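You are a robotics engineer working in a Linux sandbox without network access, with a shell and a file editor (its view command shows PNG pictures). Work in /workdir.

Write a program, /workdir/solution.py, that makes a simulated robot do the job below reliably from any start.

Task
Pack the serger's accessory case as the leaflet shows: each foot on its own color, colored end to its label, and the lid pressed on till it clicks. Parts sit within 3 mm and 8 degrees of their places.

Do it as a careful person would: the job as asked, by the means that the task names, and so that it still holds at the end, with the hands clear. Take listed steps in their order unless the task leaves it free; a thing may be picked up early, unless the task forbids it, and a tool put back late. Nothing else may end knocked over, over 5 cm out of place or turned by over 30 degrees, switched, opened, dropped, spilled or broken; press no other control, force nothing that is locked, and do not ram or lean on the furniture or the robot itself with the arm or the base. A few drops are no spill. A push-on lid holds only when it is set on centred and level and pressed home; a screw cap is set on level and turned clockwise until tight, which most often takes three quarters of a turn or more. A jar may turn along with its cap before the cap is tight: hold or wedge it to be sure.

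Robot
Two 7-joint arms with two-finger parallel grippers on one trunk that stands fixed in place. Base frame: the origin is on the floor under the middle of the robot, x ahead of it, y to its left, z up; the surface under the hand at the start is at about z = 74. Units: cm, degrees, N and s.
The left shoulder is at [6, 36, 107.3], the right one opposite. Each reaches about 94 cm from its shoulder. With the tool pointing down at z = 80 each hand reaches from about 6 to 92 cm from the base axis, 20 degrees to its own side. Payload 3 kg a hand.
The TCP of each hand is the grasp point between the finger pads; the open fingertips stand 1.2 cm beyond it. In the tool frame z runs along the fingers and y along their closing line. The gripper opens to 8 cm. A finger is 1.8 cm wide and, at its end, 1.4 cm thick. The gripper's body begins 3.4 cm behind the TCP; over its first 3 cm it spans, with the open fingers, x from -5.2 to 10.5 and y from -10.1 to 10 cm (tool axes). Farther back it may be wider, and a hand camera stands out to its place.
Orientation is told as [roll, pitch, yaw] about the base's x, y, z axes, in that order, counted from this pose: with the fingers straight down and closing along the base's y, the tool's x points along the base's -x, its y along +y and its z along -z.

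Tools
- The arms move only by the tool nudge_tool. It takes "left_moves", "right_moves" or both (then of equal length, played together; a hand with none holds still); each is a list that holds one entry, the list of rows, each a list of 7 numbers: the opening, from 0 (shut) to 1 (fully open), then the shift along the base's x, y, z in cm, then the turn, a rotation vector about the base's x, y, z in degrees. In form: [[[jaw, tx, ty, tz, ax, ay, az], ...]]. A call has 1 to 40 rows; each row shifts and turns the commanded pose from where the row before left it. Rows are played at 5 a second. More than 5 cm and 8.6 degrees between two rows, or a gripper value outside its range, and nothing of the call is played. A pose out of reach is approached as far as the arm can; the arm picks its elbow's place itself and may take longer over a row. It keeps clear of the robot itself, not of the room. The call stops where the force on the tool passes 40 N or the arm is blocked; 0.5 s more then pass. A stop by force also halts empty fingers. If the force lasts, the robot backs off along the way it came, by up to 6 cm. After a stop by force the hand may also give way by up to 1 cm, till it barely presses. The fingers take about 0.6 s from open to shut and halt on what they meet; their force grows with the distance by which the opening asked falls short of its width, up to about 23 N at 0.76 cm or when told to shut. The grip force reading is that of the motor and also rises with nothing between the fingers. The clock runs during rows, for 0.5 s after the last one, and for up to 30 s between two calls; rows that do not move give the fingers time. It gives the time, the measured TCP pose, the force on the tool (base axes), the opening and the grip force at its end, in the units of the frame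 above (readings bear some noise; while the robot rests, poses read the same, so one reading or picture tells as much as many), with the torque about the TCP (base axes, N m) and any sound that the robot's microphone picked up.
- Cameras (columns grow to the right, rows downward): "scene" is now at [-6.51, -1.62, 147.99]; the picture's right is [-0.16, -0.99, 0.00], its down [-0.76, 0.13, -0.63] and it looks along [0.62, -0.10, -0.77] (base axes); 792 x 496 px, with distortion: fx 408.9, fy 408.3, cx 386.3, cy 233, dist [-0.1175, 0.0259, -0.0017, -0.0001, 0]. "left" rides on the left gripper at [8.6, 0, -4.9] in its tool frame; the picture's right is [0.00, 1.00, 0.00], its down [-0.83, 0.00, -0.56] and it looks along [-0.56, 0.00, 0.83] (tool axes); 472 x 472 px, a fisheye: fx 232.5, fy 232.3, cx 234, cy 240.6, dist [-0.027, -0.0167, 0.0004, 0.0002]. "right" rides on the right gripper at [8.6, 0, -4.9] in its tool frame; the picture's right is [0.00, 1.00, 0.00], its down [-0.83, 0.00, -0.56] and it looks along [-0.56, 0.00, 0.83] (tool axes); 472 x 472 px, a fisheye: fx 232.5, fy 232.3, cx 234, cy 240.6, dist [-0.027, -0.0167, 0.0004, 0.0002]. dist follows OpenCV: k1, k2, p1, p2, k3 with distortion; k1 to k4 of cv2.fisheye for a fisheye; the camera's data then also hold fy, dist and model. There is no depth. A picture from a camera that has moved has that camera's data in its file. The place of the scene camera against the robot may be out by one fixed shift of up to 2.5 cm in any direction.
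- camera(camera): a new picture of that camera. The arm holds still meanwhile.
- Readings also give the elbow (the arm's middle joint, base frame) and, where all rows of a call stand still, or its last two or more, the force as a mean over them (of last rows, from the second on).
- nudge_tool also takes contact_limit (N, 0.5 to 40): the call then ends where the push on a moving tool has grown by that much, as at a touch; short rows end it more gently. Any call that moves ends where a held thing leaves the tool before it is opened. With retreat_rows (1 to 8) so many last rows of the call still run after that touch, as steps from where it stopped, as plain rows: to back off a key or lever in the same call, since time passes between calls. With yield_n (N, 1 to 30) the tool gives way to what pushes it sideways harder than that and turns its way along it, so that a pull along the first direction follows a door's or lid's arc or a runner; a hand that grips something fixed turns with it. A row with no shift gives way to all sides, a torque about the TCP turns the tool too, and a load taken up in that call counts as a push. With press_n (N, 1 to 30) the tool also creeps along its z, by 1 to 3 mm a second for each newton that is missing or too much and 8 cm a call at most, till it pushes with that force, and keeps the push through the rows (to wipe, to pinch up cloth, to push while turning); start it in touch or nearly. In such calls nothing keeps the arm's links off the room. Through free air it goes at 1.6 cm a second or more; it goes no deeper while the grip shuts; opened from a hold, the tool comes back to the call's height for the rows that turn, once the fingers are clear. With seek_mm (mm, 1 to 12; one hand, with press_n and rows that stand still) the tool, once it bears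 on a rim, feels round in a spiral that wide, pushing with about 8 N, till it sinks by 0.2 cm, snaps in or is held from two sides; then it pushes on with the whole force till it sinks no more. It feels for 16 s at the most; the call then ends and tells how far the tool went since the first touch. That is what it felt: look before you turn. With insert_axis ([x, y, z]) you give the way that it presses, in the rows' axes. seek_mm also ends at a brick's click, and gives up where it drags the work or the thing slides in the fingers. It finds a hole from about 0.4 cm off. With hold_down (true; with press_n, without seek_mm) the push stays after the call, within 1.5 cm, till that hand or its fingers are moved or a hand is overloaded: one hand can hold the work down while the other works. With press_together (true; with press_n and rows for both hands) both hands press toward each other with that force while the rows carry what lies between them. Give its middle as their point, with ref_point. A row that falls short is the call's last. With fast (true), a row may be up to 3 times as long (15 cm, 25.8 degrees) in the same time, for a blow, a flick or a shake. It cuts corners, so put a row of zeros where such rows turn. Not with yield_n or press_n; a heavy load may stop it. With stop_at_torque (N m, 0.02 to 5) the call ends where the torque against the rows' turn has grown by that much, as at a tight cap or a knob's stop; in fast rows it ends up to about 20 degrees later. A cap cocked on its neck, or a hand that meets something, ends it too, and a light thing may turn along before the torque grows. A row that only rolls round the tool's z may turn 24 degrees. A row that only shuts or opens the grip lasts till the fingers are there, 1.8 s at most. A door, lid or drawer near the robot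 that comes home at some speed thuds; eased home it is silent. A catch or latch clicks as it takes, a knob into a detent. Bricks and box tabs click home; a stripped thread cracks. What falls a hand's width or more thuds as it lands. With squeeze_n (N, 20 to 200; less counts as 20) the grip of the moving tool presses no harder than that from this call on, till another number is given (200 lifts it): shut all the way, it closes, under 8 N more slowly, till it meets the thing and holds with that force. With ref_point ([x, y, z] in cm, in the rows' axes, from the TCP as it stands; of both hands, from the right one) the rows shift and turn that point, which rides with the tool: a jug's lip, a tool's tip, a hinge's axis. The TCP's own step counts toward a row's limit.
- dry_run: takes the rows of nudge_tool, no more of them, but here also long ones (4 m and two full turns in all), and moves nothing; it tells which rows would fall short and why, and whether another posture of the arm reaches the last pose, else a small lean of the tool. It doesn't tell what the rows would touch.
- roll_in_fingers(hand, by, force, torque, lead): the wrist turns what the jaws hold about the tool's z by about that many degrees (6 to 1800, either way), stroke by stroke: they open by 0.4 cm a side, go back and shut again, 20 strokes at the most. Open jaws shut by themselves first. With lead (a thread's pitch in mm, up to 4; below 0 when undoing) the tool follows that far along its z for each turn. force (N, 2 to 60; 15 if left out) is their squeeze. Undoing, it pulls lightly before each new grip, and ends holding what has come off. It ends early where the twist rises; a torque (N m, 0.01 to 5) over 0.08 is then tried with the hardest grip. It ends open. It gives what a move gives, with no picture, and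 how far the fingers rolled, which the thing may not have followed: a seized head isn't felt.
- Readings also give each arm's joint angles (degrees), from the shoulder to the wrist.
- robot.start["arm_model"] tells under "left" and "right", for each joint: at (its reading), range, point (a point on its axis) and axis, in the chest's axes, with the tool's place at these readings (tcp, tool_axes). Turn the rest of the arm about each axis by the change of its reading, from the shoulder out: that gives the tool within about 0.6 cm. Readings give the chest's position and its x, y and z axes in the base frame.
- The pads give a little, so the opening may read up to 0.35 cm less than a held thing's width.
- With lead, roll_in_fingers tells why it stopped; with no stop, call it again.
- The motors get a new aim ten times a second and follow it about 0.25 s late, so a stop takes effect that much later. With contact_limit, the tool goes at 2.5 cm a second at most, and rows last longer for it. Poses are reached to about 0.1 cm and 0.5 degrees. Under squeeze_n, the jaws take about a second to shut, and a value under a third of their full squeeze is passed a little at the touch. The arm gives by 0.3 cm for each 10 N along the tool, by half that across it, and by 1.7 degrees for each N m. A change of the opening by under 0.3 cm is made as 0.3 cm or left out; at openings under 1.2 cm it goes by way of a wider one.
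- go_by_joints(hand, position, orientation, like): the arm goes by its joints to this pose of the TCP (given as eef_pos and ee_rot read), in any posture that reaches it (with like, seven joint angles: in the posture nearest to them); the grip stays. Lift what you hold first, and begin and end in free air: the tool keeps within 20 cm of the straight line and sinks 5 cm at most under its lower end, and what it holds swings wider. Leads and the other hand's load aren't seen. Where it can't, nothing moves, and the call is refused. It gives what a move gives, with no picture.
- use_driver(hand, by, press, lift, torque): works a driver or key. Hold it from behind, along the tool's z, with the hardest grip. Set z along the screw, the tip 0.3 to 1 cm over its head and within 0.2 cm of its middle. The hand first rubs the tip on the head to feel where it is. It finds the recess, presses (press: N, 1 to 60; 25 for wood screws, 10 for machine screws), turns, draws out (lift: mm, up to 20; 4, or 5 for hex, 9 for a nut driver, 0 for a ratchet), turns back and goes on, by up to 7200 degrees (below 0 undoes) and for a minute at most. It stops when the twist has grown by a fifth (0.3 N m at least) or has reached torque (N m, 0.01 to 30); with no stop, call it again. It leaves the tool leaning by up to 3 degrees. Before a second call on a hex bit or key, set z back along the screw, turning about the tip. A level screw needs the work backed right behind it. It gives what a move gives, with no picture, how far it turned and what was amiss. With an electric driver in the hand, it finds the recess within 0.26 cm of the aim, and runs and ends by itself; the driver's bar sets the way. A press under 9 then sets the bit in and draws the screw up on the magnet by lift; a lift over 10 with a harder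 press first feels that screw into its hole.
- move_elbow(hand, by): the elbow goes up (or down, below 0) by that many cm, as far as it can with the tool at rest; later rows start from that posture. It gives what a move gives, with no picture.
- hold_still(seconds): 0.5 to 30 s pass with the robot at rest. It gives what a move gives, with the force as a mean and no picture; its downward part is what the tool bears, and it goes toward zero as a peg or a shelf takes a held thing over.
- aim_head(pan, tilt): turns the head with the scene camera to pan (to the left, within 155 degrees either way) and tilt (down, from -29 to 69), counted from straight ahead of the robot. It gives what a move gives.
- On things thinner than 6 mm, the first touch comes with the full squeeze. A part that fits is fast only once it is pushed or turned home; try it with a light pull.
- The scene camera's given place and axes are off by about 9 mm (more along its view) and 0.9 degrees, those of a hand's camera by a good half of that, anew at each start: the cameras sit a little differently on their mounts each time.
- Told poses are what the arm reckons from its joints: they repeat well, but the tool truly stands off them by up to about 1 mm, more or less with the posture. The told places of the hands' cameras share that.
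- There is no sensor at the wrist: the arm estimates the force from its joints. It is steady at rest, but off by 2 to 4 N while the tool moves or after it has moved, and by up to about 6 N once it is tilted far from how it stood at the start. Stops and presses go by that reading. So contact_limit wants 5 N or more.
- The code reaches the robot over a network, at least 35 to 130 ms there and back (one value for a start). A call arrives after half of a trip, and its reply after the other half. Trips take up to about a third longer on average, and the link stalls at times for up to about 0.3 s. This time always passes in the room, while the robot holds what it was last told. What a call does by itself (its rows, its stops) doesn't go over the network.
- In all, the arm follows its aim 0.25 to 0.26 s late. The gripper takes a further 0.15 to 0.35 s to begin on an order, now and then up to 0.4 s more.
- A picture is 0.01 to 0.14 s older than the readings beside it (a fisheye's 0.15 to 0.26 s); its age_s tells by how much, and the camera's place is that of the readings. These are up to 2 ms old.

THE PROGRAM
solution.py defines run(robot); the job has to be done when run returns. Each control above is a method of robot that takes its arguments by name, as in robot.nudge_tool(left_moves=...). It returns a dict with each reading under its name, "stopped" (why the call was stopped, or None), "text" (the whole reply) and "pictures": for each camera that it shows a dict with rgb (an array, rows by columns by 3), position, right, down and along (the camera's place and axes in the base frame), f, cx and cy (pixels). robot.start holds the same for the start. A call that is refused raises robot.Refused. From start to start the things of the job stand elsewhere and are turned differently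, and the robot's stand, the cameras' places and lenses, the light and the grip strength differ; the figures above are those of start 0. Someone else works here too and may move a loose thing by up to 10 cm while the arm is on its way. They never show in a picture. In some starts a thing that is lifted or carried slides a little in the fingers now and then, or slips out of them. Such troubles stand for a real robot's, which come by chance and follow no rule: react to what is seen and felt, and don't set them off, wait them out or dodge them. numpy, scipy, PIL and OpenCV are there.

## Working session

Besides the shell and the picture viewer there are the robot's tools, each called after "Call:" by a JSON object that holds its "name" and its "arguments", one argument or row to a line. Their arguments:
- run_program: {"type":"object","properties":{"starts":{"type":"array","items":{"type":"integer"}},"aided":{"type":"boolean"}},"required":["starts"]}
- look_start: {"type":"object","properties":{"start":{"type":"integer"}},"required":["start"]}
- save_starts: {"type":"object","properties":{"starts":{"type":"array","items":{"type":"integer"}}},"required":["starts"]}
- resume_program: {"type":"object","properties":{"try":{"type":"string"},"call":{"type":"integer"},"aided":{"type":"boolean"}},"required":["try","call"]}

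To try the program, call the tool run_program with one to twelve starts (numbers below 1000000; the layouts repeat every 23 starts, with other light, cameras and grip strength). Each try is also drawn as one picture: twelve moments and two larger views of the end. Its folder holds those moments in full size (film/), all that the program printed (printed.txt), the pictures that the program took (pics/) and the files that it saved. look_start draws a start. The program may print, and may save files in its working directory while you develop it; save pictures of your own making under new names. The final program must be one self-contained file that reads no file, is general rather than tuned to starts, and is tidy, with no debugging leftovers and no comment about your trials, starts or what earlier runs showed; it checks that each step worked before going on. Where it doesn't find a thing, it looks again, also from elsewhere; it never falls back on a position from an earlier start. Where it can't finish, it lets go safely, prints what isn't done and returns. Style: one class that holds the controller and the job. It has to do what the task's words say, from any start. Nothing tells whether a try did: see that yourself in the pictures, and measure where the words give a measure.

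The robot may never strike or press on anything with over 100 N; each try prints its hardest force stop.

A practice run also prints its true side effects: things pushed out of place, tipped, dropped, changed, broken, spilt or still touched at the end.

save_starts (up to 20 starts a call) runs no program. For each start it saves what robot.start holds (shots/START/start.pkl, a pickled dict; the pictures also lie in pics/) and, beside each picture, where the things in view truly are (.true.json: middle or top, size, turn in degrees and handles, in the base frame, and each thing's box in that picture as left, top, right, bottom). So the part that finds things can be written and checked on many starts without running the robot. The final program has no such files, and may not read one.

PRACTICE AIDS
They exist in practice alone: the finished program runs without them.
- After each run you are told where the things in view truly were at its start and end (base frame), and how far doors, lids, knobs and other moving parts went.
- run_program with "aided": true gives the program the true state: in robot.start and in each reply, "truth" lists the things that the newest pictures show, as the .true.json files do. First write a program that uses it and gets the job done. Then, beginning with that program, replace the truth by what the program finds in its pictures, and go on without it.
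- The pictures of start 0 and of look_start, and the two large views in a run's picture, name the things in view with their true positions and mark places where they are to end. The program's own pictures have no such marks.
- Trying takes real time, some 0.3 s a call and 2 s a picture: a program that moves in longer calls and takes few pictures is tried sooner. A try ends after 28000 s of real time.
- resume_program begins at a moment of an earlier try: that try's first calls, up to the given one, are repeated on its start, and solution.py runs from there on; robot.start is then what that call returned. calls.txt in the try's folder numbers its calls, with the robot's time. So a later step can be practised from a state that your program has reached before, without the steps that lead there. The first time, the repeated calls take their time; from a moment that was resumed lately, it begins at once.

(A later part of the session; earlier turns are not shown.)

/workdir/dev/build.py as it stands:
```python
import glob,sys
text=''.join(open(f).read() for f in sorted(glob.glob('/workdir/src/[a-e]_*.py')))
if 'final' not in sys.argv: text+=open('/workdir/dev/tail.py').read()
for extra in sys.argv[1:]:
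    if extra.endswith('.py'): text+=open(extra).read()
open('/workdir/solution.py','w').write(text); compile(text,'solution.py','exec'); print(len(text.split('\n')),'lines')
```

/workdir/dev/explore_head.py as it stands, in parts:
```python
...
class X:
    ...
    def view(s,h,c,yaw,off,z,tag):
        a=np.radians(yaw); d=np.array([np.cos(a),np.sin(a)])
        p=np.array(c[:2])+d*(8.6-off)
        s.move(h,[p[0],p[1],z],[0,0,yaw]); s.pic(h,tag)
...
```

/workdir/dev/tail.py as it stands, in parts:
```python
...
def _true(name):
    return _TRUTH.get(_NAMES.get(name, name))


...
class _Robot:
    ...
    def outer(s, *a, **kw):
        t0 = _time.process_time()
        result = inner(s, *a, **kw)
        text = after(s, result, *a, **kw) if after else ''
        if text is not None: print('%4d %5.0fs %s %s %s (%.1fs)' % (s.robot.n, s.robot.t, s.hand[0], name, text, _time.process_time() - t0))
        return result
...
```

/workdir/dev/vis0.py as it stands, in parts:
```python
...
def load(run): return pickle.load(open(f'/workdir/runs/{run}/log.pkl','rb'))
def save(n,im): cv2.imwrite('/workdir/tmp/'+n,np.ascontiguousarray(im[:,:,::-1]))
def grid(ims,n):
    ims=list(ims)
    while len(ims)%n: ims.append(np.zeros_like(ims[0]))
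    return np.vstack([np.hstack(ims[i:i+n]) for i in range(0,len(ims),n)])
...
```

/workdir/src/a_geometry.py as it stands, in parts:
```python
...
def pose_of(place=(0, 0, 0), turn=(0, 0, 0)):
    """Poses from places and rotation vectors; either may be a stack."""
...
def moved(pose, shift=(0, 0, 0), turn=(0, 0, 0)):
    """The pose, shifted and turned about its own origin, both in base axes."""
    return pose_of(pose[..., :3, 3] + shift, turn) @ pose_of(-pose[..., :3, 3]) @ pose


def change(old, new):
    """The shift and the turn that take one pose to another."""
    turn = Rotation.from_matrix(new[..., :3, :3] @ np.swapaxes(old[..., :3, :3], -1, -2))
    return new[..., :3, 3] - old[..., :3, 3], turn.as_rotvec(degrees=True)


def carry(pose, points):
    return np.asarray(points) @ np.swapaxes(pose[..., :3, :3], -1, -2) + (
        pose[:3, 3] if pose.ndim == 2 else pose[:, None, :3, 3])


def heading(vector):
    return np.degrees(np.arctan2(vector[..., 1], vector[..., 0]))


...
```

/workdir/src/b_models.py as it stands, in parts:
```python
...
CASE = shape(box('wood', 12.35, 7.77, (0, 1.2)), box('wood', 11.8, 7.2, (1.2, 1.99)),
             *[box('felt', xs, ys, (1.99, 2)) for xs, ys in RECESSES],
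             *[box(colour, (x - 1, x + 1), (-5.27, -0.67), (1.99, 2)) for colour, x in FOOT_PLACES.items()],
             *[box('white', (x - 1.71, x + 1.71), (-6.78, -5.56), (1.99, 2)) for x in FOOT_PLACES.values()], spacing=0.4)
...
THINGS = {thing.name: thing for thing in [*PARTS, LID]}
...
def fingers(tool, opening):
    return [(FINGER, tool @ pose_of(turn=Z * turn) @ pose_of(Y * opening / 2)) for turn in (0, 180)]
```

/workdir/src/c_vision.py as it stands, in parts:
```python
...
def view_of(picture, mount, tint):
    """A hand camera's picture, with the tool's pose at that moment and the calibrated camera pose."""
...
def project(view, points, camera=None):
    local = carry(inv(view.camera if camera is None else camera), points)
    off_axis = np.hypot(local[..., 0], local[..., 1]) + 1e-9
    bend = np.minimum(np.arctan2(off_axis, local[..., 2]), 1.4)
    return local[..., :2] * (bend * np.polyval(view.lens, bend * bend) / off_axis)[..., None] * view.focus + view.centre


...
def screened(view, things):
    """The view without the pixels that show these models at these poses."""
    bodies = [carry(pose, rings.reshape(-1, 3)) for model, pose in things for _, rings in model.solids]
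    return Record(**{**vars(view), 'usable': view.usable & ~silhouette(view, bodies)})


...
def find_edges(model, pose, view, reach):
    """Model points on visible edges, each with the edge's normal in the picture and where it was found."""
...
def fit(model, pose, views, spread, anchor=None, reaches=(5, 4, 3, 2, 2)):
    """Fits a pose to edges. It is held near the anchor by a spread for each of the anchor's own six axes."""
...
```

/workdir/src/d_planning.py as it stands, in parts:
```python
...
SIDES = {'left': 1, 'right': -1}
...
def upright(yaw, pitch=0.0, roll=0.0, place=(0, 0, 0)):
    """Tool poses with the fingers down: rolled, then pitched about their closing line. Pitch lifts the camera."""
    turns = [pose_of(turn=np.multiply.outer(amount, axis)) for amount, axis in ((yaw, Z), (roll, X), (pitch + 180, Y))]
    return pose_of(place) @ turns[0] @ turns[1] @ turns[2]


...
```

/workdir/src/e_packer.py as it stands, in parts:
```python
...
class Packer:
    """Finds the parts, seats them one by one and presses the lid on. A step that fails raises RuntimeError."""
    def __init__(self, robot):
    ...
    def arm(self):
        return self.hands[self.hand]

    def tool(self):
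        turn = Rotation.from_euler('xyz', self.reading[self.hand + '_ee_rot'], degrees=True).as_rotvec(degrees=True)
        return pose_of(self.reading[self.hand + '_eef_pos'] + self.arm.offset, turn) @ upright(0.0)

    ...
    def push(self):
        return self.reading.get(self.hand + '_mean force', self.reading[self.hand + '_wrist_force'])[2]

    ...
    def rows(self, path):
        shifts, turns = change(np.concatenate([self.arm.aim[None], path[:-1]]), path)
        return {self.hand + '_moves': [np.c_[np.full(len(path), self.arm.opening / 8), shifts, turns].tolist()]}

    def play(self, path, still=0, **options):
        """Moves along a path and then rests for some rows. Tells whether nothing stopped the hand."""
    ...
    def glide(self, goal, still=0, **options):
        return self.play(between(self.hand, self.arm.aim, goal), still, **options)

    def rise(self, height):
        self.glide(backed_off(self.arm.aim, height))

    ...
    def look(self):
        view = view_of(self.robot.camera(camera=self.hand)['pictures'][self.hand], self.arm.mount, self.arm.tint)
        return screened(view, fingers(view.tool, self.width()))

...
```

```bash
cd /workdir && grep -E 'TROUBLE|lower_into|is_seated|choose_plan|pick|hunt|NOT THERE|!' runs/011_start2/printed.txt | cut -c1-150 | sed 's/np.float64//; s/array//g' | awk 'NR<=135'
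```

```text
  61   122s l choose_plan direct ax1 skew 0 pitch -0 roll 0 open 4.2/1.8 str 59.9 tw 75 -> [58.  7.] pitch 0 tw -107 (0.1s)
  64   125s l choose_plan direct ax1 skew 0 pitch -0 roll 0 open 4.2/1.8 str 59.9 tw 75 -> [58.  7.] pitch -0 tw -107 (0.1s)
  68   133s l pick width 1.72/1.78 (0.0s)
  92   172s l lower_into_seat False ((0.3020713343685486), 5.25, (([ 0.11, -0.09,  0.3 ]), ([-0.15, -0.3 ,  0.04]))) (0.6s)
   TROUBLE it does not go into its place
      ! 95 stopped in row 1 (left hand): the force on the tool changed by as much as was asked; the commanded pose now lies on the row's line, as far 
 100   179s l choose_plan direct ax1 skew 0 pitch -0 roll 0 open 4.2/1.8 str 65.0 tw 44 -> [58.  7.] pitch -0 tw 73 (0.2s)
 104   191s r choose_plan RELOC ax1 skew 0 pitch -26 roll -0 open 4.2/1.8 str 44.2 tw -40 -> [ 58. -16.] pitch 45 tw 62 (0.6s)
      ! 106 stopped in row 1 (right hand): the force on the tool changed by as much as was asked; the commanded pose now lies on the row's line, as fa
   TROUBLE the fingers met something
 110   198s r choose_plan RELOC ax1 skew 1 pitch -26 roll 0 open 4.2/1.8 str 51.9 tw -119 -> [ 58. -16.] pitch 45 tw 62 (0.6s)
 113   203s r choose_plan RELOC ax1 skew 0 pitch -27 roll -0 open 4.2/1.8 str 44.1 tw -51 -> [ 58. -16.] pitch 45 tw -107 (0.7s)
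      ! 115 stopped in row 1 (right hand): the force on the tool changed by as much as was asked; the commanded pose now lies on the row's line, as fa
   TROUBLE the fingers met something
 119   212s r choose_plan RELOC ax1 skew 0 pitch -26 roll 0 open 4.3/1.8 str 46.0 tw -57 -> [ 58. -16.] pitch 45 tw -107 (0.6s)
 122   215s r choose_plan RELOC ax1 skew 1 pitch -27 roll -0 open 4.2/1.8 str 48.2 tw -67 -> [ 58. -16.] pitch 45 tw -107 (0.7s)
      ! 124 stopped in row 2 (right hand): the force on the tool changed by as much as was asked; the commanded pose now lies on the row's line, as fa
   TROUBLE the fingers met something
 128   223s r choose_plan RELOC ax1 skew 0 pitch -27 roll -0 open 4.2/1.8 str 47.8 tw -71 -> [ 58. -16.] pitch 45 tw 62 (0.6s)
 131   226s r choose_plan RELOC ax1 skew 0 pitch -27 roll -0 open 4.2/1.8 str 48.8 tw -66 -> [ 58. -16.] pitch 45 tw -107 (0.7s)
      ! 133 stopped in row 1 (right hand): the force on the tool changed by as much as was asked; the commanded pose now lies on the row's line, as fa
   TROUBLE the fingers met something
 137   234s r choose_plan RELOC ax1 skew 1 pitch -27 roll 0 open 4.4/1.8 str 52.5 tw -80 -> [ 64. -24.] pitch 45 tw -94 (0.6s)
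 140   237s r choose_plan RELOC ax1 skew 1 pitch -26 roll 0 open 4.2/1.8 str 53.4 tw -81 -> [ 64. -24.] pitch 45 tw -94 (0.7s)
      ! 142 stopped in row 2 (right hand): the force on the tool changed by as much as was asked; the commanded pose now lies on the row's line, as fa
   TROUBLE the fingers met something
 146   244s r choose_plan RELOC ax1 skew 1 pitch 45 roll -0 open 4.3/1.8 str 44.7 tw -60 -> [ 64. -24.] pitch -27 tw -108 (0.6s)
 149   248s r choose_plan RELOC ax1 skew 0 pitch 43 roll 0 open 4.2/1.8 str 43.1 tw -78 -> [ 64. -24.] pitch -27 tw -108 (0.6s)
      ! 151 stopped in row 1 (right hand): the force on the tool changed by as much as was asked; the commanded pose now lies on the row's line, as fa
   TROUBLE the fingers met something
 155   256s r choose_plan RELOC ax1 skew 0 pitch 45 roll -0 open 4.4/1.8 str 45.9 tw -60 -> [ 64. -24.] pitch -27 tw -108 (0.5s)
 158   259s r choose_plan RELOC ax1 skew 1 pitch 45 roll -0 open 4.2/1.8 str 45.7 tw -61 -> [ 64. -24.] pitch -27 tw -108 (0.6s)
      ! 160 stopped in row 1 (right hand): the force on the tool changed by as much as was asked; the commanded pose now lies on the row's line, as fa
   TROUBLE the fingers met something
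 164   270s l choose_plan direct ax1 skew 0 pitch -0 roll 0 open 4.2/1.8 str 54.5 tw 70 -> [58. 11.] pitch -0 tw -111 (0.1s)
 167   273s l choose_plan direct ax1 skew 0 pitch -0 roll 0 open 4.2/1.8 str 54.5 tw 70 -> [58. 11.] pitch -0 tw -111 (0.1s)
 171   281s l pick width 1.72/1.78 (0.0s)
 176   293s l lower_into_seat True ((0.08368968774372831), 0.76, (([-0.01,  0.02,  0.08]), ([ 0.03,  0.22, -0.31]))) (0.1s)
 180   297s l is_seated elastic foot True err [-0.12 -0.26 -0.01] dyaw 0.3 tilt 0.0/0 (0.0s)
 183   299s l choose_plan RELOC ax1 skew 8 pitch -8 roll 0 open 4.3/1.8 str 41.4 tw -133 -> [64. 24.] pitch -11 tw -27 (0.7s)
 186   302s l choose_plan RELOC ax1 skew 9 pitch -8 roll -0 open 4.3/1.8 str 41.4 tw -135 -> [64. 24.] pitch -10 tw -27 (0.7s)
 190   311s l pick width 1.72/1.78 (0.0s)
 197   320s l choose_plan direct ax1 skew 0 pitch -0 roll 0 open 4.2/1.8 str 51.6 tw -24 -> [58. 14.] pitch -0 tw 66 (0.1s)
 200   322s l choose_plan direct ax1 skew 0 pitch -0 roll 0 open 4.2/1.8 str 51.6 tw -24 -> [58. 14.] pitch 0 tw 66 (0.1s)
 204   330s l pick width 1.72/1.78 (0.0s)
 228   363s l lower_into_seat False ((0.27742373022667266), 2.45, (([0.05, 0.01, 0.28]), ([ 0.19, -0.12,  0.  ]))) (0.5s)
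   TROUBLE it does not go into its place
 236   371s l choose_plan direct ax1 skew 0 pitch -0 roll 0 open 4.2/1.8 str 51.6 tw 57 -> [58. 15.] pitch -0 tw 66 (0.1s)
 239   373s l choose_plan direct ax1 skew 0 pitch -0 roll 0 open 4.2/1.8 str 51.6 tw 57 -> [58. 15.] pitch 0 tw 66 (0.1s)
 243   382s l pick width 1.72/1.78 (0.0s)
 248   389s l lower_into_seat True ((0.18092057097744885), -0.30999999999999994, (([ 0.08, -0.04,  0.18]), ([-0.2 , -0.33,  0.04])
 252   392s l is_seated blind hem foot True err [-0.1  -0.16  0.05] dyaw -0.7 tilt 0.0/0 (0.0s)
 255   395s l choose_plan direct ax1 skew 0 pitch 10 roll 0 open 4.2/1.8 str 40.4 tw 44 -> [57. -4.] pitch 10 tw 80 (0.1s)
 258   397s l choose_plan direct ax1 skew 0 pitch 10 roll 0 open 4.2/1.8 str 40.5 tw 44 -> [57. -4.] pitch 10 tw 80 (0.1s)
 262   405s l pick width 1.72/1.78 (0.0s)
 267   415s l lower_into_seat True ((0.15762313625768343), -1.06, (([ 0.02, -0.03,  0.16]), ([-0.24, -0.14,  0.02]))) (0.1s)
 271   418s l is_seated cording foot True err [-0.12 -0.11 -0.03] dyaw -0.5 tilt 0.0/0 (0.0s)
 274   421s l choose_plan direct ax1 skew 0 pitch -0 roll 0 open 3.0/1.8 str 47.4 tw 23 -> [58. -1.] pitch -0 tw -101 (0.1s)
 277   424s l choose_plan direct ax1 skew 0 pitch -0 roll 0 open 3.0/1.8 str 47.5 tw 22 -> [58. -1.] pitch 0 tw -101 (0.1s)
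 281   432s l pick width 1.72/1.78 (0.0s)
 298   459s l lower_into_seat True ((0.14164980260993332), 3.9, (([-0.03, -0.  ,  0.14]), ([-0.01, -0.05,  0.16]))) (0.4s)
 302   463s l is_seated ruffle foot True err [-0.4  -0.22 -0.33] dyaw -0.6 tilt 0.0/7 (0.0s)
 305   466s l choose_plan direct ax1 skew 0 pitch -0 roll 0 open 4.2/1.8 str 39.2 tw -62 -> [58.  3.] pitch -0 tw -104 (0.1s)
 308   469s l choose_plan direct ax1 skew 0 pitch -0 roll 0 open 4.2/1.8 str 39.3 tw -62 -> [58.  3.] pitch 0 tw -104 (0.1s)
 312   477s l pick width 1.76/1.78 (0.0s)
 336   511s l lower_into_seat False ((0.4181922466923709), 10.47, (([-0.04, -0.  ,  0.42]), ([0.07, 0.26, 0.3 ]))) (0.5s)
   TROUBLE it does not go into its place
      ! 339 stopped in row 1 (left hand): the force on the tool changed by as much as was asked; the commanded pose now lies on the row's line, as far
 344   518s l choose_plan direct ax1 skew 0 pitch -0 roll 0 open 4.2/1.8 str 66.8 tw -88 -> [58.  3.] pitch 0 tw -104 (0.2s)
 348   528s r choose_plan RELOC ax1 skew 0 pitch -27 roll -0 open 4.3/1.8 str 52.7 tw -86 -> [ 61. -16.] pitch 45 tw -84 (0.6s)
      ! 350 stopped in row 1 (right hand): the force on the tool changed by as much as was asked; the commanded pose now lies on the row's line, as fa
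   TROUBLE the fingers met something
 354   537s r choose_plan RELOC ax1 skew 0 pitch -26 roll 0 open 4.4/1.8 str 57.1 tw -115 -> [ 61. -16.] pitch 45 tw -84 (0.7s)
 357   541s r choose_plan RELOC ax1 skew 0 pitch -27 roll -0 open 4.2/1.8 str 58.0 tw -122 -> [ 61. -20.] pitch 45 tw 58 (0.6s)
      ! 359 stopped in row 1 (right hand): the force on the tool changed by as much as was asked; the commanded pose now lies on the row's line, as fa
   TROUBLE the fingers met something
 363   548s r choose_plan direct ax1 skew 0 pitch -0 roll 0 open 4.2/1.8 str 49.9 tw -112 -> [58.  3.] pitch -0 tw -96 (0.2s)
 366   550s r choose_plan RELOC ax1 skew 0 pitch -27 roll 0 open 4.4/1.8 str 51.9 tw -81 -> [ 61. -16.] pitch 45 tw -84 (0.6s)
      ! 368 stopped in row 1 (right hand): the force on the tool changed by as much as was asked; the commanded pose now lies on the row's line, as fa
   TROUBLE the fingers met something
 372   558s r choose_plan RELOC ax1 skew 0 pitch -27 roll -0 open 4.5/1.8 str 57.5 tw -116 -> [ 64. -16.] pitch 45 tw -85 (0.6s)
 374   562s r sight beading foot NOT THERE (1.3s)
 376   565s r hunt  (0.8s)
 379   568s r choose_plan direct ax1 skew 0 pitch -0 roll 0 open 4.2/1.8 str 48.5 tw -57 -> [58.  3.] pitch -0 tw -96 (0.2s)
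 382   571s r choose_plan RELOC ax0 skew 0 pitch 42 roll 0 open 6.8/4.4 str 57.4 tw -13 -> [ 61. -16.] pitch -27 tw -83 (0.6s)
      ! 384 stopped in row 2 (right hand): the force on the tool changed by as much as was asked; the commanded pose now lies on the row's line, as fa
   TROUBLE the fingers met something
 388   580s r choose_plan direct ax1 skew 0 pitch -0 roll 0 open 4.2/1.8 str 52.0 tw 68 -> [58.  3.] pitch -0 tw 84 (0.2s)
 391   584s r choose_plan RELOC ax1 skew 0 pitch -26 roll -0 open 4.2/1.8 str 44.3 tw 79 -> [ 61. -16.] pitch 45 tw -84 (0.6s)
      ! 393 stopped in row 1 (right hand): the force on the tool changed by as much as was asked; the commanded pose now lies on the row's line, as fa
   TROUBLE the fingers met something
 397   592s r choose_plan direct ax1 skew 0 pitch -0 roll 0 open 4.2/1.8 str 50.9 tw -45 -> [58.  3.] pitch -0 tw -96 (0.2s)
 400   597s r choose_plan RELOC ax1 skew 1 pitch -27 roll 0 open 4.2/1.8 str 53.9 tw -67 -> [ 61. -16.] pitch 45 tw -84 (0.6s)
      ! 402 stopped in row 1 (right hand): the force on the tool changed by as much as was asked; the commanded pose now lies on the row's line, as fa
   TROUBLE the fingers met something
 406   609s l choose_plan direct ax1 skew 0 pitch -0 roll 0 open 4.3/1.9 str 47.8 tw 59 -> [62. -4.] pitch 0 tw -102 (0.2s)
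 409   611s l choose_plan direct ax1 skew 0 pitch -0 roll 0 open 4.3/1.9 str 47.8 tw 59 -> [62. -4.] pitch 0 tw 78 (0.2s)
 413   618s l pick width 1.65/1.90 (0.0s)
 418   627s l lower_into_seat True ((0.12578762845114966), -0.8800000000000001, (([0.02, 0.02, 0.13]), ([-0.  ,  0.01, -0.16]))) (
 422   630s l is_seated thimble True err [-0.21 -0.14  0.  ] dyaw 0.0 tilt 0.0/0 (0.0s)
 425   632s l choose_plan direct ax1 skew 0 pitch -0 roll 0 open 3.9/1.5 str 66.0 tw 31 -> [62.  3.] pitch -0 tw -16 (0.1s)
 428   635s l choose_plan direct ax1 skew 0 pitch -0 roll 0 open 3.9/1.5 str 66.0 tw 31 -> [62.  3.] pitch 0 tw -16 (0.1s)
 432   642s l pick width 1.52/1.52 (0.0s)
 456   675s l lower_into_seat False ((0.5671460338780463), 8.12, (([0.08, 0.13, 0.57]), ([-0.06, -0.08, -0.14]))) (0.5s)
   TROUBLE it does not go into its place
      ! 459 stopped in row 1 (left hand): the force on the tool changed by as much as was asked; the commanded pose now lies on the row's line, as far
 464   685s l choose_plan direct ax1 skew 0 pitch -0 roll 0 open 3.9/1.5 str 50.6 tw -47 -> [62.  3.] pitch -0 tw -17 (0.1s)
 467   687s l choose_plan direct ax1 skew 0 pitch -0 roll 0 open 3.9/1.5 str 50.6 tw -48 -> [62.  3.] pitch 0 tw -17 (0.1s)
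 471   693s l pick width 1.53/1.52 (0.0s)
 476   702s l lower_into_seat True ((0.09921748335493419), 1.3199999999999998, (([ 0.03, -0.  ,  0.1 ]), ([-0.26,  0.22, -0.05])))
 480   705s l is_seated needle case True err [-0.2  -0.04  0.03] dyaw -0.7 tilt 0.0/0 (0.0s)
 483   707s l choose_plan direct ax1 skew 0 pitch -20 roll 0 open 4.7/2.3 str 26.4 tw -103 -> [63. 12.] pitch -20 tw -31 (0.1s)
 486   712s l choose_plan direct ax1 skew 0 pitch -20 roll 0 open 4.7/2.3 str 26.6 tw -105 -> [63. 12.] pitch -20 tw -31 (0.1s)
 490   720s l pick width 2.35/2.30 (0.0s)
 514   754s l lower_into_seat False ((0.7165759208843525), 12.899999999999999, (([ 0.1 , -0.13,  0.72]), ([-0.4 , -0.12, -0.27])))
   TROUBLE it does not go into its place
 522   762s l choose_plan direct ax1 skew 0 pitch -0 roll 0 open 4.7/2.3 str 50.7 tw -48 -> [63. 12.] pitch -0 tw -24 (0.1s)
 525   765s l choose_plan direct ax1 skew 0 pitch -0 roll 0 open 4.7/2.3 str 50.7 tw -48 -> [63. 12.] pitch 0 tw -24 (0.1s)
 529   773s l pick width 2.31/2.30 (0.0s)
 540   789s l lower_into_seat True ((0.14193366820656195), 0.28, (([0.  , 0.03, 0.14]), ([ 0.05,  0.05, -0.19]))) (0.2s)
 544   792s l is_seated oil bottle True err [-0.17 -0.22  0.05] dyaw -0.8 tilt 0.0/0 (0.0s)
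 547   795s l choose_plan RELOC ax1 skew 6 pitch -7 roll -0 open 3.7/1.2 str 68.0 tw -28 -> [64. 32.] pitch -8 tw -54 (0.5s)
 550   800s l choose_plan RELOC ax1 skew 4 pitch -17 roll -5 open 4.5/2.3 str 68.0 tw -28 -> [64. 32.] pitch -26 tw -60 (0.6s)
 554   808s l pick width 1.13/2.34 (0.0s)
      ! 556 stopped in row 1 (left hand): the force on the tool changed by as much as was asked; the commanded pose now lies on the row's line, as far
 561   816s l choose_plan direct ax1 skew 0 pitch -0 roll 0 open 3.6/1.2 str 50.4 tw -51 -> [66. -1.] pitch 0 tw -15 (0.1s)
 564   819s l choose_plan direct ax1 skew 0 pitch -0 roll 0 open 3.6/1.2 str 50.3 tw -51 -> [66. -1.] pitch 0 tw -15 (0.1s)
 568   826s l pick width 1.12/1.20 (0.0s)
 591   858s l lower_into_seat True ((0.12877607418806747), -0.030000000000000013, (([-0.  ,  0.02,  0.13]), ([ 0.12, -0.17, -0.12]
 595   862s l is_seated needle inserter True err [-0.13 -0.23  0.  ] dyaw -0.6 tilt 0.0/0 (0.0s)
 599   869s r choose_plan RELOC ax1 skew 39 pitch 38 roll 0 open 7.2/1.6 str 68.6 tw -59 -> [ 70. -16.] pitch 41 tw -27 (1.6s)
 602   876s r choose_plan RELOC ax1 skew 45 pitch 33 roll 1 open 8.0/1.4 str 68.0 tw -66 -> [ 70. -16.] pitch 36 tw -28 (1.6s)
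 606   885s r pick width 1.12/1.44 (0.0s)
      ! 608 stopped in row 1 (right hand): the force on the tool changed by as much as was asked; the commanded pose now lies on the row's line, as fa
 613   893s r choose_plan direct ax1 skew 0 pitch -0 roll 0 open 3.6/1.2 str 59.0 tw -38 -> [66. 11.] pitch 0 tw -6 (0.1s)
```

```bash
cd /workdir && cat > dev/vis1.py <<'E'
exec(open('/workdir/dev/vis0.py').read())
def newview(e):
    v=view_of(e['picture'],e['mount'],e['tint']); rgb=e['picture']['rgb']
    v=screened(v,fingers(v.tool,e['width'])); v.rgb=rgb; return v
NAMES={'lid':'accessory case lid','case':'accessory case'}
def tr(e,name):
    return next((t for t in e['truth'] if t['name']==NAMES.get(name,name)),None)
def others(e,name=None):
    poses={**e['poses'],**{n:e['case']@THINGS[n].seat for n in e['packed']}}
    return [(THINGS[n].model,p) for n,p in poses.items() if n!=name]
def draw(im,A,view,model,pose,colour=(0,255,255),found=True,reach=2):
    e=find_edges(model,pose,view,reach)
    for p,f in zip(project(view,carry(pose,e.points)),e.found):
        cv2.circle(im,tuple(np.round((A@[*p,1])*8).astype(int)),9,colour,-1,cv2.LINE_AA,3)
        if found: cv2.circle(im,tuple(np.round((A@[*f,1])*8).astype(int)),7,(255,0,255),-1,cv2.LINE_AA,3)
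def zoom(view,c,half,size,gain=1.3):
    k=size/(2*half); A=np.array([[k,0,size/2-k*c[0]],[0,k,size/2-k*c[1]]])
    return np.clip(cv2.warpAffine(view.rgb,A,(size,size),flags=cv2.INTER_CUBIC)*float(gain),0,255).astype(np.uint8),A
E
python3 - <<'E'
exec(open('/workdir/dev/vis1.py').read())
L=load('011_start0'); ims=[]
for i in (65,72):
    e=L[i]; v=newview(e); th=THINGS[e['thing']]; loaded=v.tool@e['held']
    behind=screened(v,others(e,th.name)+[(th.model,loaded)])
    case=fit(CASE,e['case'],[behind],(0.5,0.5,0.2,1,1,3),reaches=(10,7,5,3,2,2))
    print(np.r_[change(e['case'],case)])
    l2=fit(th.model,loaded,[v],(0.2,0.05,0.1,0.3,1.5,0.3))
    im,A=zoom(v,(236,220),190,900); draw(im,A,behind,CASE,case); draw(im,A,v,th.model,l2,(0,255,0)); ims.append(im)
save('a.png',grid(ims,2))
E
```

```text
[-0.049  0.161  0.019  0.055  0.089  0.134]
[ 0.053 -0.031  0.047 -0.156  0.116 -0.064]
```

View /workdir/tmp/a.png

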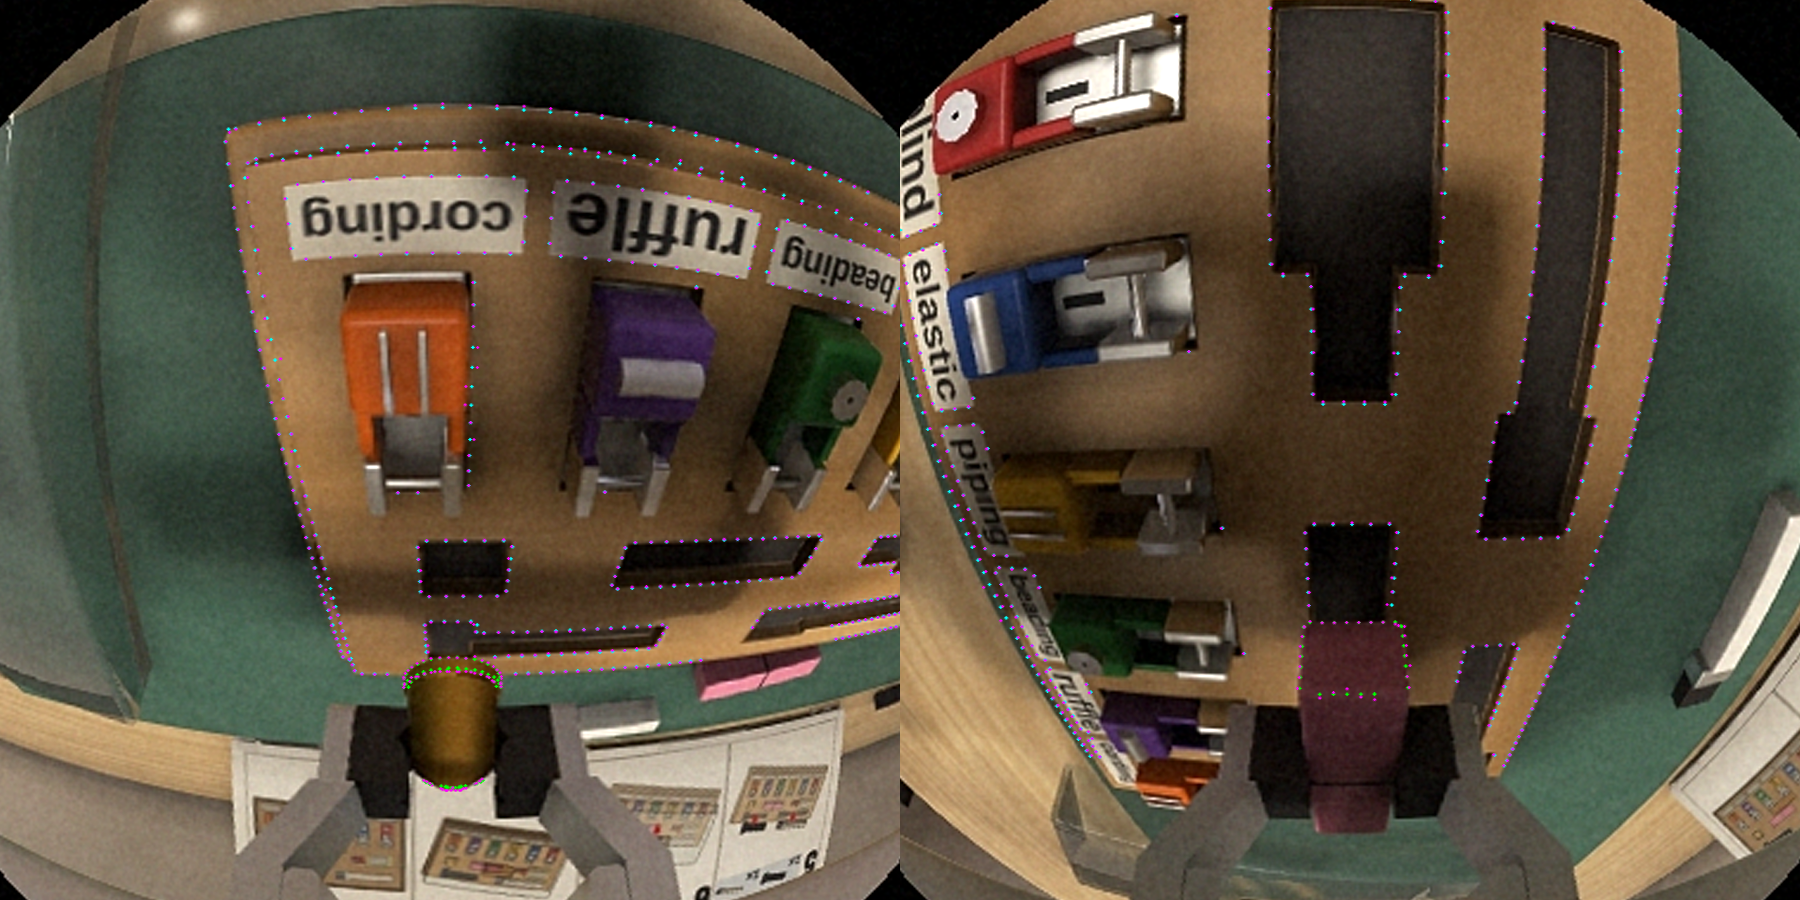

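```bash
cd /workdir && cat > dev/mkexp.py <<'E'
"""python3 dev/mkexp.py RUN LOOKINDEX body.py : dev build + restored state + experiment(p) in body.py"""
import pickle,sys,base64,subprocess
run,i,body=sys.argv[1],int(sys.argv[2]),sys.argv[3]
L=pickle.load(open(f'/workdir/runs/{run}/log.pkl','rb')); e=dict(L[i]); e.pop('picture')
e['cal']={l['hand']:(l['mount'],l['tint']) for l in L}
open('/workdir/tmp/_state.py','w').write('''
import base64 as _b
_S=_pickle.loads(_b.b64decode(%r))
def restore(robot):
    r=_Robot(robot); p=Packer.__new__(Packer); start=robot.start
    pics={h:r.camera(camera=h)['pictures'][h] for h in SIDES}
    r.start=dict(start,pictures=pics); Packer.__init__(p,r)
    for h in SIDES:
        p.hands[h].mount,p.hands[h].tint=_S['cal'][h]; p.hands[h].opening=start[h+'_grip_width']
    p.hand=_S['hand']; p.case,p.mat,p.leaflet,p.poses,p.packed=[_S[k] for k in('case','mat','leaflet','poses','packed')]
    if _S['held'] is not None: p.load=Record(thing=THINGS[_S['thing']],held=_S['held']); p.arm.opening=0
    return p
def run(robot):
    try: experiment(restore(robot))
    except Exception: _tb.print_exc(file=_sys.stdout)
    _pickle.dump(_LOG, open('log.pkl', 'wb'))
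'''%base64.b64encode(pickle.dumps(e)))
subprocess.run(['python3','/workdir/dev/build.py','/workdir/tmp/_state.py',body]); print('resume at call',e['call']-1)
E
cat > dev/x_seek.py <<'E'

def experiment(p):
    thing=p.load.thing; held=p.load.held.copy()
    view=p.look(); goal=p.case@thing.seat@inv(held); goal=pose_of(goal[:3,3])@upright(heading(-goal[:3,0]))
    ax,ay=goal[:3,0],goal[:3,1]
    for dx,dy in [(0,0),(.15,0),(-.15,0),(.3,0),(-.3,0),(0,.25),(0,-.25),(.3,.2),(-.3,-.2)]:
        above=moved(goal,ax*dx+ay*dy+0.75*Z)
        p.glide(above,still=4); e=change(p.tool(),above)[0]*(1,1,0); p.play(moved(above,e)[None],still=3); rest=p.push()
        p.play(moved(p.arm.aim,-np.outer([.1,.2,.3],Z)),still=1)
        t0=p.reading['time']
        r=p.robot.nudge_tool(**p.rows(p.arm.aim[None].repeat(3,0)),press_n=8,seek_mm=5); p.reading=r; p.arm.aim=p.tool()
        d=change(goal,p.tool())[0]
        print('off',dx,dy,'-> x %.2f y %.2f z %.2f F %.1f t %.1f'%(d@ax,d@ay,d[2],p.push()-rest,r['time']-t0),r['stopped'],[l[:300] for l in r['text'].split('\n') if 'eef' not in l and ('seek' in l or 'touch' in l or 'sank' in l)])
        p.robot.camera(camera=p.hand); t=_true(thing.name); c=_true('case'); print('    part',t['centre'],t['tilt'],t['yaw'],'case',c['centre'],c['yaw'])
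        p.rise(1)
E
python3 dev/mkexp.py 011_start0 72 dev/x_seek.py; sed -n 298,303p runs/011_start0/calls.txt | cut -c1-200
```

```text
1354 lines
resume at call 300
298 493.3 s nudge_tool
299 494.4 s nudge_tool
300 496.4 s nudge_tool
301 496.5 s camera
302 499.1 s nudge_tool
303 500.5 s nudge_tool
```

Call:
{"name": "resume_program", "arguments": {
  "try": "011_start0",
  "call": 300,
  "aided": true
}}

```text
start 0: the program ran to its end; ended at 684 s after 57 calls; force stops 0; side effects: ac needles is still touched; picture: runs/012_start0/film.png
truly, at the start (base frame, cm): accessory case middle [61.0, -9.0, 75.9], turned -90.0 degrees; blind hem foot middle [68.0, 16.9, 75.6], turned 135.0 degrees; elastic foot middle [54.8, 27.1, 75.6], turned 8.0 degrees; piping foot middle [40.3, 22.6, 74.7], turned -130.0 degrees; beading foot middle [56.5, 36.0, 74.8], turned 85.0 degrees; ruffle foot middle [61.7, 23.9, 75.7], turned 161.0 degrees; cording foot middle [54.5, 20.3, 75.7], turned -150.0 degrees; oil bottle middle [45.8, -10.5, 74.8], turned 45.0 degrees; needle case middle [71.9, -4.5, 75.6], turned -79.0 degrees; thimble middle [79.9, 8.9, 76.0], turned 12.0 degrees; looper brush middle [76.2, -13.0, 75.6], turned -86.0 degrees; needle inserter middle [83.1, 18.0, 75.2], turned 126.0 degrees; accessory case lid middle [59.0, -34.3, 77.7], turned 161.0 degrees; accessory board middle [66.2, -9.0, 74.4], turned -90.0 degrees; teal t-shirt middle [64.7, -62.1, 76.8], its own corners (two of the hem, then the upper outer ends) [[58.4, -60.3, 74.2], [61.3, -69.0, 74.2], [64.3, -71.7, 74.1], [60.3, -53.9, 74.1]], the middle of its top edge [74.7, -64.2, 74.2], 20% lying open
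truly, at the end (base frame, cm): accessory case middle [60.5, -7.1, 75.9], turned -92.0 degrees; blind hem foot middle [58.0, 2.5, 77.1], turned -93.0 degrees; elastic foot middle [57.8, -1.3, 77.1], turned -92.0 degrees; piping foot middle [57.6, -5.1, 77.1], turned -92.0 degrees; beading foot middle [57.4, -8.8, 77.2], turned -92.0 degrees; ruffle foot middle [57.2, -12.7, 77.2], turned -92.0 degrees; cording foot middle [57.1, -16.5, 77.2], turned -92.0 degrees; oil bottle middle [45.8, -10.5, 74.8], turned 45.0 degrees; needle case middle [61.7, -11.2, 78.1], turned -86.0 degrees; thimble middle [61.9, -15.7, 77.7], turned 37.0 degrees; looper brush middle [76.2, -13.0, 75.6], turned -86.0 degrees; needle inserter middle [83.2, 18.0, 75.2], turned 124.0 degrees; accessory case lid middle [59.0, -34.3, 77.7], turned 161.0 degrees; accessory board middle [66.2, -9.0, 74.4], turned -90.0 degrees; accessory case leaflet middle [93.4, -10.1, 87.3], turned -92.0 degrees; teal t-shirt middle [64.7, -62.1, 76.8], its own corners (two of the hem, then the upper outer ends) [[58.4, -60.3, 74.2], [61.3, -69.0, 74.2], [64.3, -71.7, 74.1], [60.3, -53.9, 74.1]], the middle of its top edge [74.7, -64.2, 74.2], 20% lying open
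off 0 0 -> x 1.31 y 0.12 z 0.34 F 8.3 t 17.2 None ['the left tool went since the first touch: [0.13, 1.29, 0.0]']
    part [62.9, -9.5, 77.5] 1 -88.0 case [61.1, -7.8, 75.9] -88.0
off 0.15 0 -> x -0.57 y 0.33 z 0.45 F 8.4 t 17.3 None ['the left tool went since the first touch: [0.24, -0.64, 0.02]']
    part [63.1, -11.3, 77.6] 0 -87.0 case [61.1, -7.8, 75.9] -88.0
off -0.15 0 -> x 0.28 y 0.28 z 0.41 F 3.9 t 16.8 None ['the left tool went since the first touch: [0.22, 0.5, -0.01]']
    part [63.0, -10.5, 77.6] 0 -89.0 case [61.0, -7.8, 75.9] -88.0
off 0.3 0 -> x 0.40 y -0.38 z 0.39 F 4.7 t 16.8 None ['the left tool went since the first touch: [-0.41, 0.11, -0.01]']
    part [62.4, -10.4, 77.6] 0 -89.0 case [61.0, -7.8, 75.9] -88.0
off -0.3 0 -> x -0.90 y -0.46 z 0.35 F 7.6 t 17.3 None ['the left tool went since the first touch: [-0.42, -0.51, -0.01]']
    part [62.3, -11.7, 77.7] 0 -86.0 case [61.0, -7.7, 75.9] -88.0
off 0 0.25 -> x 0.68 y 0.95 z 0.34 F 7.5 t 14.8 None ['the left tool went since the first touch: [0.68, 0.77, -0.04]']
    part [63.7, -10.1, 77.6] 0 -87.0 case [61.0, -7.7, 75.9] -88.0
      ! 43 stopped in row 3 (left hand): it sank and bears again, or is held from two sides; the commanded pose is now the measured one None []
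off 0 -0.25 -> x -0.08 y -0.44 z 0.36 F 8.1 t 7.4 stopped in row 3 (left hand): it sank and bears again, or is held from two sides; the commanded pose is now the measured one ['the left tool went since the first touch: [-0.25, -0.08, 0.02]', 'stopped in row 3 (left hand): it sank and bears again, or is held from two sides; the commanded pose is now the measured one']
    part [62.3, -10.9, 77.7] 0 -88.0 case [61.0, -7.7, 75.9] -88.0
off 0.3 0.2 -> x 1.34 y -0.09 z 0.33 F 7.9 t 16.5 None ['the left tool went since the first touch: [-0.28, 1.02, 0.0]']
    part [62.7, -9.4, 77.6] 0 -89.0 case [60.9, -7.6, 75.9] -88.0
off -0.3 -0.2 -> x -0.51 y -1.26 z 0.32 F 7.7 t 13.3 None ['the left tool went since the first touch: [-1.08, -0.18, 0.0]']
    part [61.5, -11.3, 77.6] 0 -86.0 case [60.5, -7.1, 75.9] -92.0
```

```bash
cd /workdir && cat > dev/x_hop.py <<'E'

def experiment(p):
    thing=p.load.thing; held=p.load.held.copy()
    view=p.look(); goal=p.case@thing.seat@inv(held); goal=pose_of(goal[:3,3])@upright(heading(-goal[:3,0]))
    ax,ay=goal[:3,0],goal[:3,1]
    print('goal',goal[:3,3],'ax',ax,'held',held[:3,3])
    for dy in (0,-.15,.15):
      for dx in (0,.1,.2,.3,.4,-.1,-.2,-.3,-.4):
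        above=moved(goal,ax*dx+ay*dy+0.8*Z)
        p.glide(above,still=3); rest=p.push(); d0=change(goal,p.tool())
        p.play(moved(p.arm.aim,-np.outer([.25,.5,.65,.8],Z)),still=2)
        d=change(goal,p.tool())[0]
        print('off %4.1f %5.2f above %5.2f %5.2f yaw %4.1f -> x %5.2f y %5.2f z %.2f F %4.1f'%(dx,dy,d0[0]@ax,d0[0]@ay,d0[1][2],d@ax,d@ay,d[2],p.push()-rest),p.reading['left_torque'] if p.hand=='left' else p.reading['right_torque'])
        p.glide(above)
      p.robot.camera(camera=p.hand); t=_true(thing.name); c=_true('case'); print('    part',t['centre'],t['tilt'],t['yaw'],'case',c['centre'],c['yaw'])
E
python3 dev/mkexp.py 011_start0 72 dev/x_hop.py
```

```text
1354 lines
resume at call 300
```

Call:
{"name": "resume_program", "arguments": {
  "try": "011_start0",
  "call": 300,
  "aided": true
}}

```text
start 0: the program ran to its end; ended at 610 s after 87 calls; force stops 0; side effects: ac needles is still touched; picture: runs/013_start0/film.png
truly, at the start (base frame, cm): accessory case middle [61.0, -9.0, 75.9], turned -90.0 degrees; blind hem foot middle [68.0, 16.9, 75.6], turned 135.0 degrees; elastic foot middle [54.8, 27.1, 75.6], turned 8.0 degrees; piping foot middle [40.3, 22.6, 74.7], turned -130.0 degrees; beading foot middle [56.5, 36.0, 74.8], turned 85.0 degrees; ruffle foot middle [61.7, 23.9, 75.7], turned 161.0 degrees; cording foot middle [54.5, 20.3, 75.7], turned -150.0 degrees; oil bottle middle [45.8, -10.5, 74.8], turned 45.0 degrees; needle case middle [71.9, -4.5, 75.6], turned -79.0 degrees; thimble middle [79.9, 8.9, 76.0], turned 12.0 degrees; looper brush middle [76.2, -13.0, 75.6], turned -86.0 degrees; needle inserter middle [83.1, 18.0, 75.2], turned 126.0 degrees; accessory case lid middle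 [59.0, -34.3, 77.7], turned 161.0 degrees; accessory board middle [66.2, -9.0, 74.4], turned -90.0 degrees; teal t-shirt middle [64.7, -62.1, 76.8], its own corners (two of the hem, then the upper outer ends) [[58.4, -60.3, 74.2], [61.3, -69.0, 74.2], [64.3, -71.7, 74.1], [60.3, -53.9, 74.1]], the middle of its top edge [74.7, -64.2, 74.2], 20% lying open
truly, at the end (base frame, cm): accessory case middle [61.0, -9.0, 75.9], turned -90.0 degrees; blind hem foot middle [58.0, 0.5, 77.1], turned -90.0 degrees; elastic foot middle [58.1, -3.3, 77.1], turned -90.0 degrees; piping foot middle [58.0, -7.1, 77.1], turned -90.0 degrees; beading foot middle [58.0, -10.9, 77.2], turned -91.0 degrees; ruffle foot middle [58.1, -14.8, 77.2], turned -89.0 degrees; cording foot middle [58.0, -18.5, 77.2], turned -90.0 degrees; oil bottle middle [45.8, -10.5, 74.8], turned 45.0 degrees; needle case middle [62.9, -11.3, 78.0], turned -90.0 degrees; thimble middle [62.8, -17.5, 77.7], turned 42.0 degrees; looper brush middle [76.2, -13.0, 75.6], turned -86.0 degrees; needle inserter middle [83.1, 18.0, 75.2], turned 125.0 degrees; accessory case lid middle [59.0, -34.3, 77.7], turned 161.0 degrees; accessory board middle [66.2, -9.0, 74.4], turned -90.0 degrees; accessory case leaflet middle [93.4, -10.1, 87.3], turned -92.0 degrees; teal t-shirt middle [64.7, -62.1, 76.8], its own corners (two of the hem, then the upper outer ends) [[58.4, -60.3, 74.2], [61.3, -69.0, 74.2], [64.3, -71.7, 74.1], [60.3, -53.9, 74.1]], the middle of its top edge [74.7, -64.2, 74.2], 20% lying open
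 [0.23, 0.07, 0.03]
off  0.3  0.00 above  0.30  0.02 yaw -0.1 -> x  0.26 y  0.08 z 0.46 F  6.8 [0.38, 0.24, 0.02]
off  0.4  0.00 above  0.38  0.00 yaw -0.1 -> x  0.33 y  0.06 z 0.48 F  7.2 [0.38, 0.12, 0.02]
off -0.1  0.00 above -0.10 -0.00 yaw -0.1 -> x -0.10 y -0.00 z 0.33 F  6.2 [0.13, 0.21, 0.04]
off -0.2  0.00 above -0.17 -0.00 yaw -0.1 -> x -0.16 y  0.02 z 0.39 F  7.9 [0.05, 0.07, -0.12]
off -0.3  0.00 above -0.29 -0.02 yaw -0.1 -> x -0.37 y  0.09 z 0.46 F  8.4 [0.02, 0.17, -0.16]
off -0.4  0.00 above -0.42  0.05 yaw -0.1 -> x -0.47 y  0.07 z 0.45 F  6.6 [-0.22, 0.05, -0.06]
    part [62.7, -11.2, 78.0] 0 -90.0 case [61.0, -9.0, 75.9] -90.0
off  0.0 -0.15 above  0.01 -0.09 yaw -0.1 -> x -0.02 y -0.04 z 0.37 F  5.4 [-0.07, -0.02, -0.04]
off  0.1 -0.15 above  0.11 -0.12 yaw -0.1 -> x  0.06 y -0.06 z 0.39 F  5.6 [0.22, 0.16, 0.04]
off  0.2 -0.15 above  0.20 -0.15 yaw -0.1 -> x  0.18 y -0.10 z 0.48 F  7.9 [0.37, 0.02, 0.04]
off  0.3 -0.15 above  0.34 -0.17 yaw -0.1 -> x  0.26 y -0.05 z 0.47 F  6.6 [0.35, 0.05, 0.03]
off  0.4 -0.15 above  0.39 -0.15 yaw -0.1 -> x  0.36 y -0.08 z 0.47 F  7.5 [0.33, 0.09, 0.12]
off -0.1 -0.15 above -0.09 -0.16 yaw -0.1 -> x -0.08 y -0.02 z 0.32 F  5.8 [0.24, 0.05, 0.05]
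off -0.2 -0.15 above -0.15 -0.18 yaw -0.1 -> x -0.16 y -0.08 z 0.40 F  8.2 [0.06, 0.1, -0.1]
off -0.3 -0.15 above -0.31 -0.13 yaw -0.1 -> x -0.41 y -0.05 z 0.48 F  6.6 [0.01, 0.05, 0.04]
off -0.4 -0.15 above -0.25 -0.19 yaw -0.1 -> x -0.24 y -0.18 z 0.47 F 13.5 [0.28, 0.13, -0.01]
    part [62.6, -11.0, 77.7] 0 -90.0 case [61.0, -9.0, 75.9] -90.0
off  0.0  0.15 above  0.09  0.08 yaw -0.1 -> x  0.03 y  0.12 z 0.33 F 13.8 [0.06, -0.18, -0.07]
off  0.1  0.15 above  0.12  0.06 yaw -0.1 -> x  0.07 y  0.09 z 0.33 F 13.3 [-0.02, 0.02, -0.05]
off  0.2  0.15 above  0.17  0.04 yaw -0.1 -> x  0.08 y  0.12 z 0.32 F 11.9 [0.12, -0.02, -0.04]
off  0.3  0.15 above  0.34  0.06 yaw -0.1 -> x  0.33 y  0.09 z 0.39 F 12.2 [0.44, -0.04, -0.07]
off  0.4  0.15 above  0.53  0.06 yaw -0.1 -> x  0.46 y  0.08 z 0.38 F 14.2 [0.32, 0.01, -0.06]
off -0.1  0.15 above  0.00  0.05 yaw -0.1 -> x  0.01 y  0.06 z 0.33 F 15.3 [-0.15, 0.17, -0.05]
off -0.2  0.15 above -0.09  0.04 yaw -0.1 -> x -0.09 y  0.04 z 0.34 F 14.8 [-0.06, 0.17, -0.01]
off -0.3  0.15 above -0.10  0.04 yaw -0.1 -> x -0.10 y  0.04 z 0.34 F 15.0 [-0.01, 0.17, -0.06]
off -0.4  0.15 above -0.46  0.18 yaw -0.1 -> x -0.58 y  0.28 z 0.46 F  7.8 [-0.08, 0.1, -0.03]
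    part [62.9, -11.3, 78.0] 1 -90.0 case [61.0, -9.0, 75.9] -90.0
```

```bash
cd /workdir && head -5 runs/013_start0/printed.txt | cut -c1-200; ls runs/013_start0/pics runs/013_start0/film; python3 - <<'E'
exec(open('/workdir/dev/vis1.py').read())
import glob
fs=sorted(glob.glob('/workdir/runs/013_start0/pics/*left.png'))
ims=[cv2.resize(cv2.imread(f)[150:400,110:360,::-1],None,fx=3,fy=3,interpolation=cv2.INTER_CUBIC) for f in fs[-3:-1]]
save('a.png',np.clip(grid(ims,2)*2.0,0,255).astype(np.uint8))
E
```

```text
goal [ 62.83 -10.69  77.87] ax [-0.01  1.   -0.  ] held [-0.06 -0.    1.47]
off  0.0  0.00 above  0.00 -0.02 yaw -0.1 -> x  0.03 y -0.03 z 0.33 F  7.0 [0.17, 0.06, 0.11]
off  0.1  0.00 above  0.12 -0.00 yaw -0.1 -> x  0.04 y  0.01 z 0.31 F  6.5 [0.13, 0.19, 0.05]
off  0.2  0.00 above  0.14 -0.00 yaw -0.1 -> x  0.08 y  0.05 z 0.37 F  5.3 [0.23, 0.07, 0.03]
off  0.3  0.00 above  0.30  0.02 yaw -0.1 -> x  0.26 y  0.08 z 0.46 F  6.8 [0.38, 0.24, 0.02]
runs/013_start0/film:
00_494s.png
01_494s.png
02_521s.png
03_521s.png
04_550s.png
05_550s.png
06_579s.png
07_579s.png
08_609s.png
09_609s.png
10_610s.png
11_610s.png

runs/013_start0/pics:
343_left.json
343_left.png
344_right.json
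344_right.png
345_left.json
345_left.png
374_left.json
374_left.png
403_left.json
403_left.png
433_left.json
433_left.png
```

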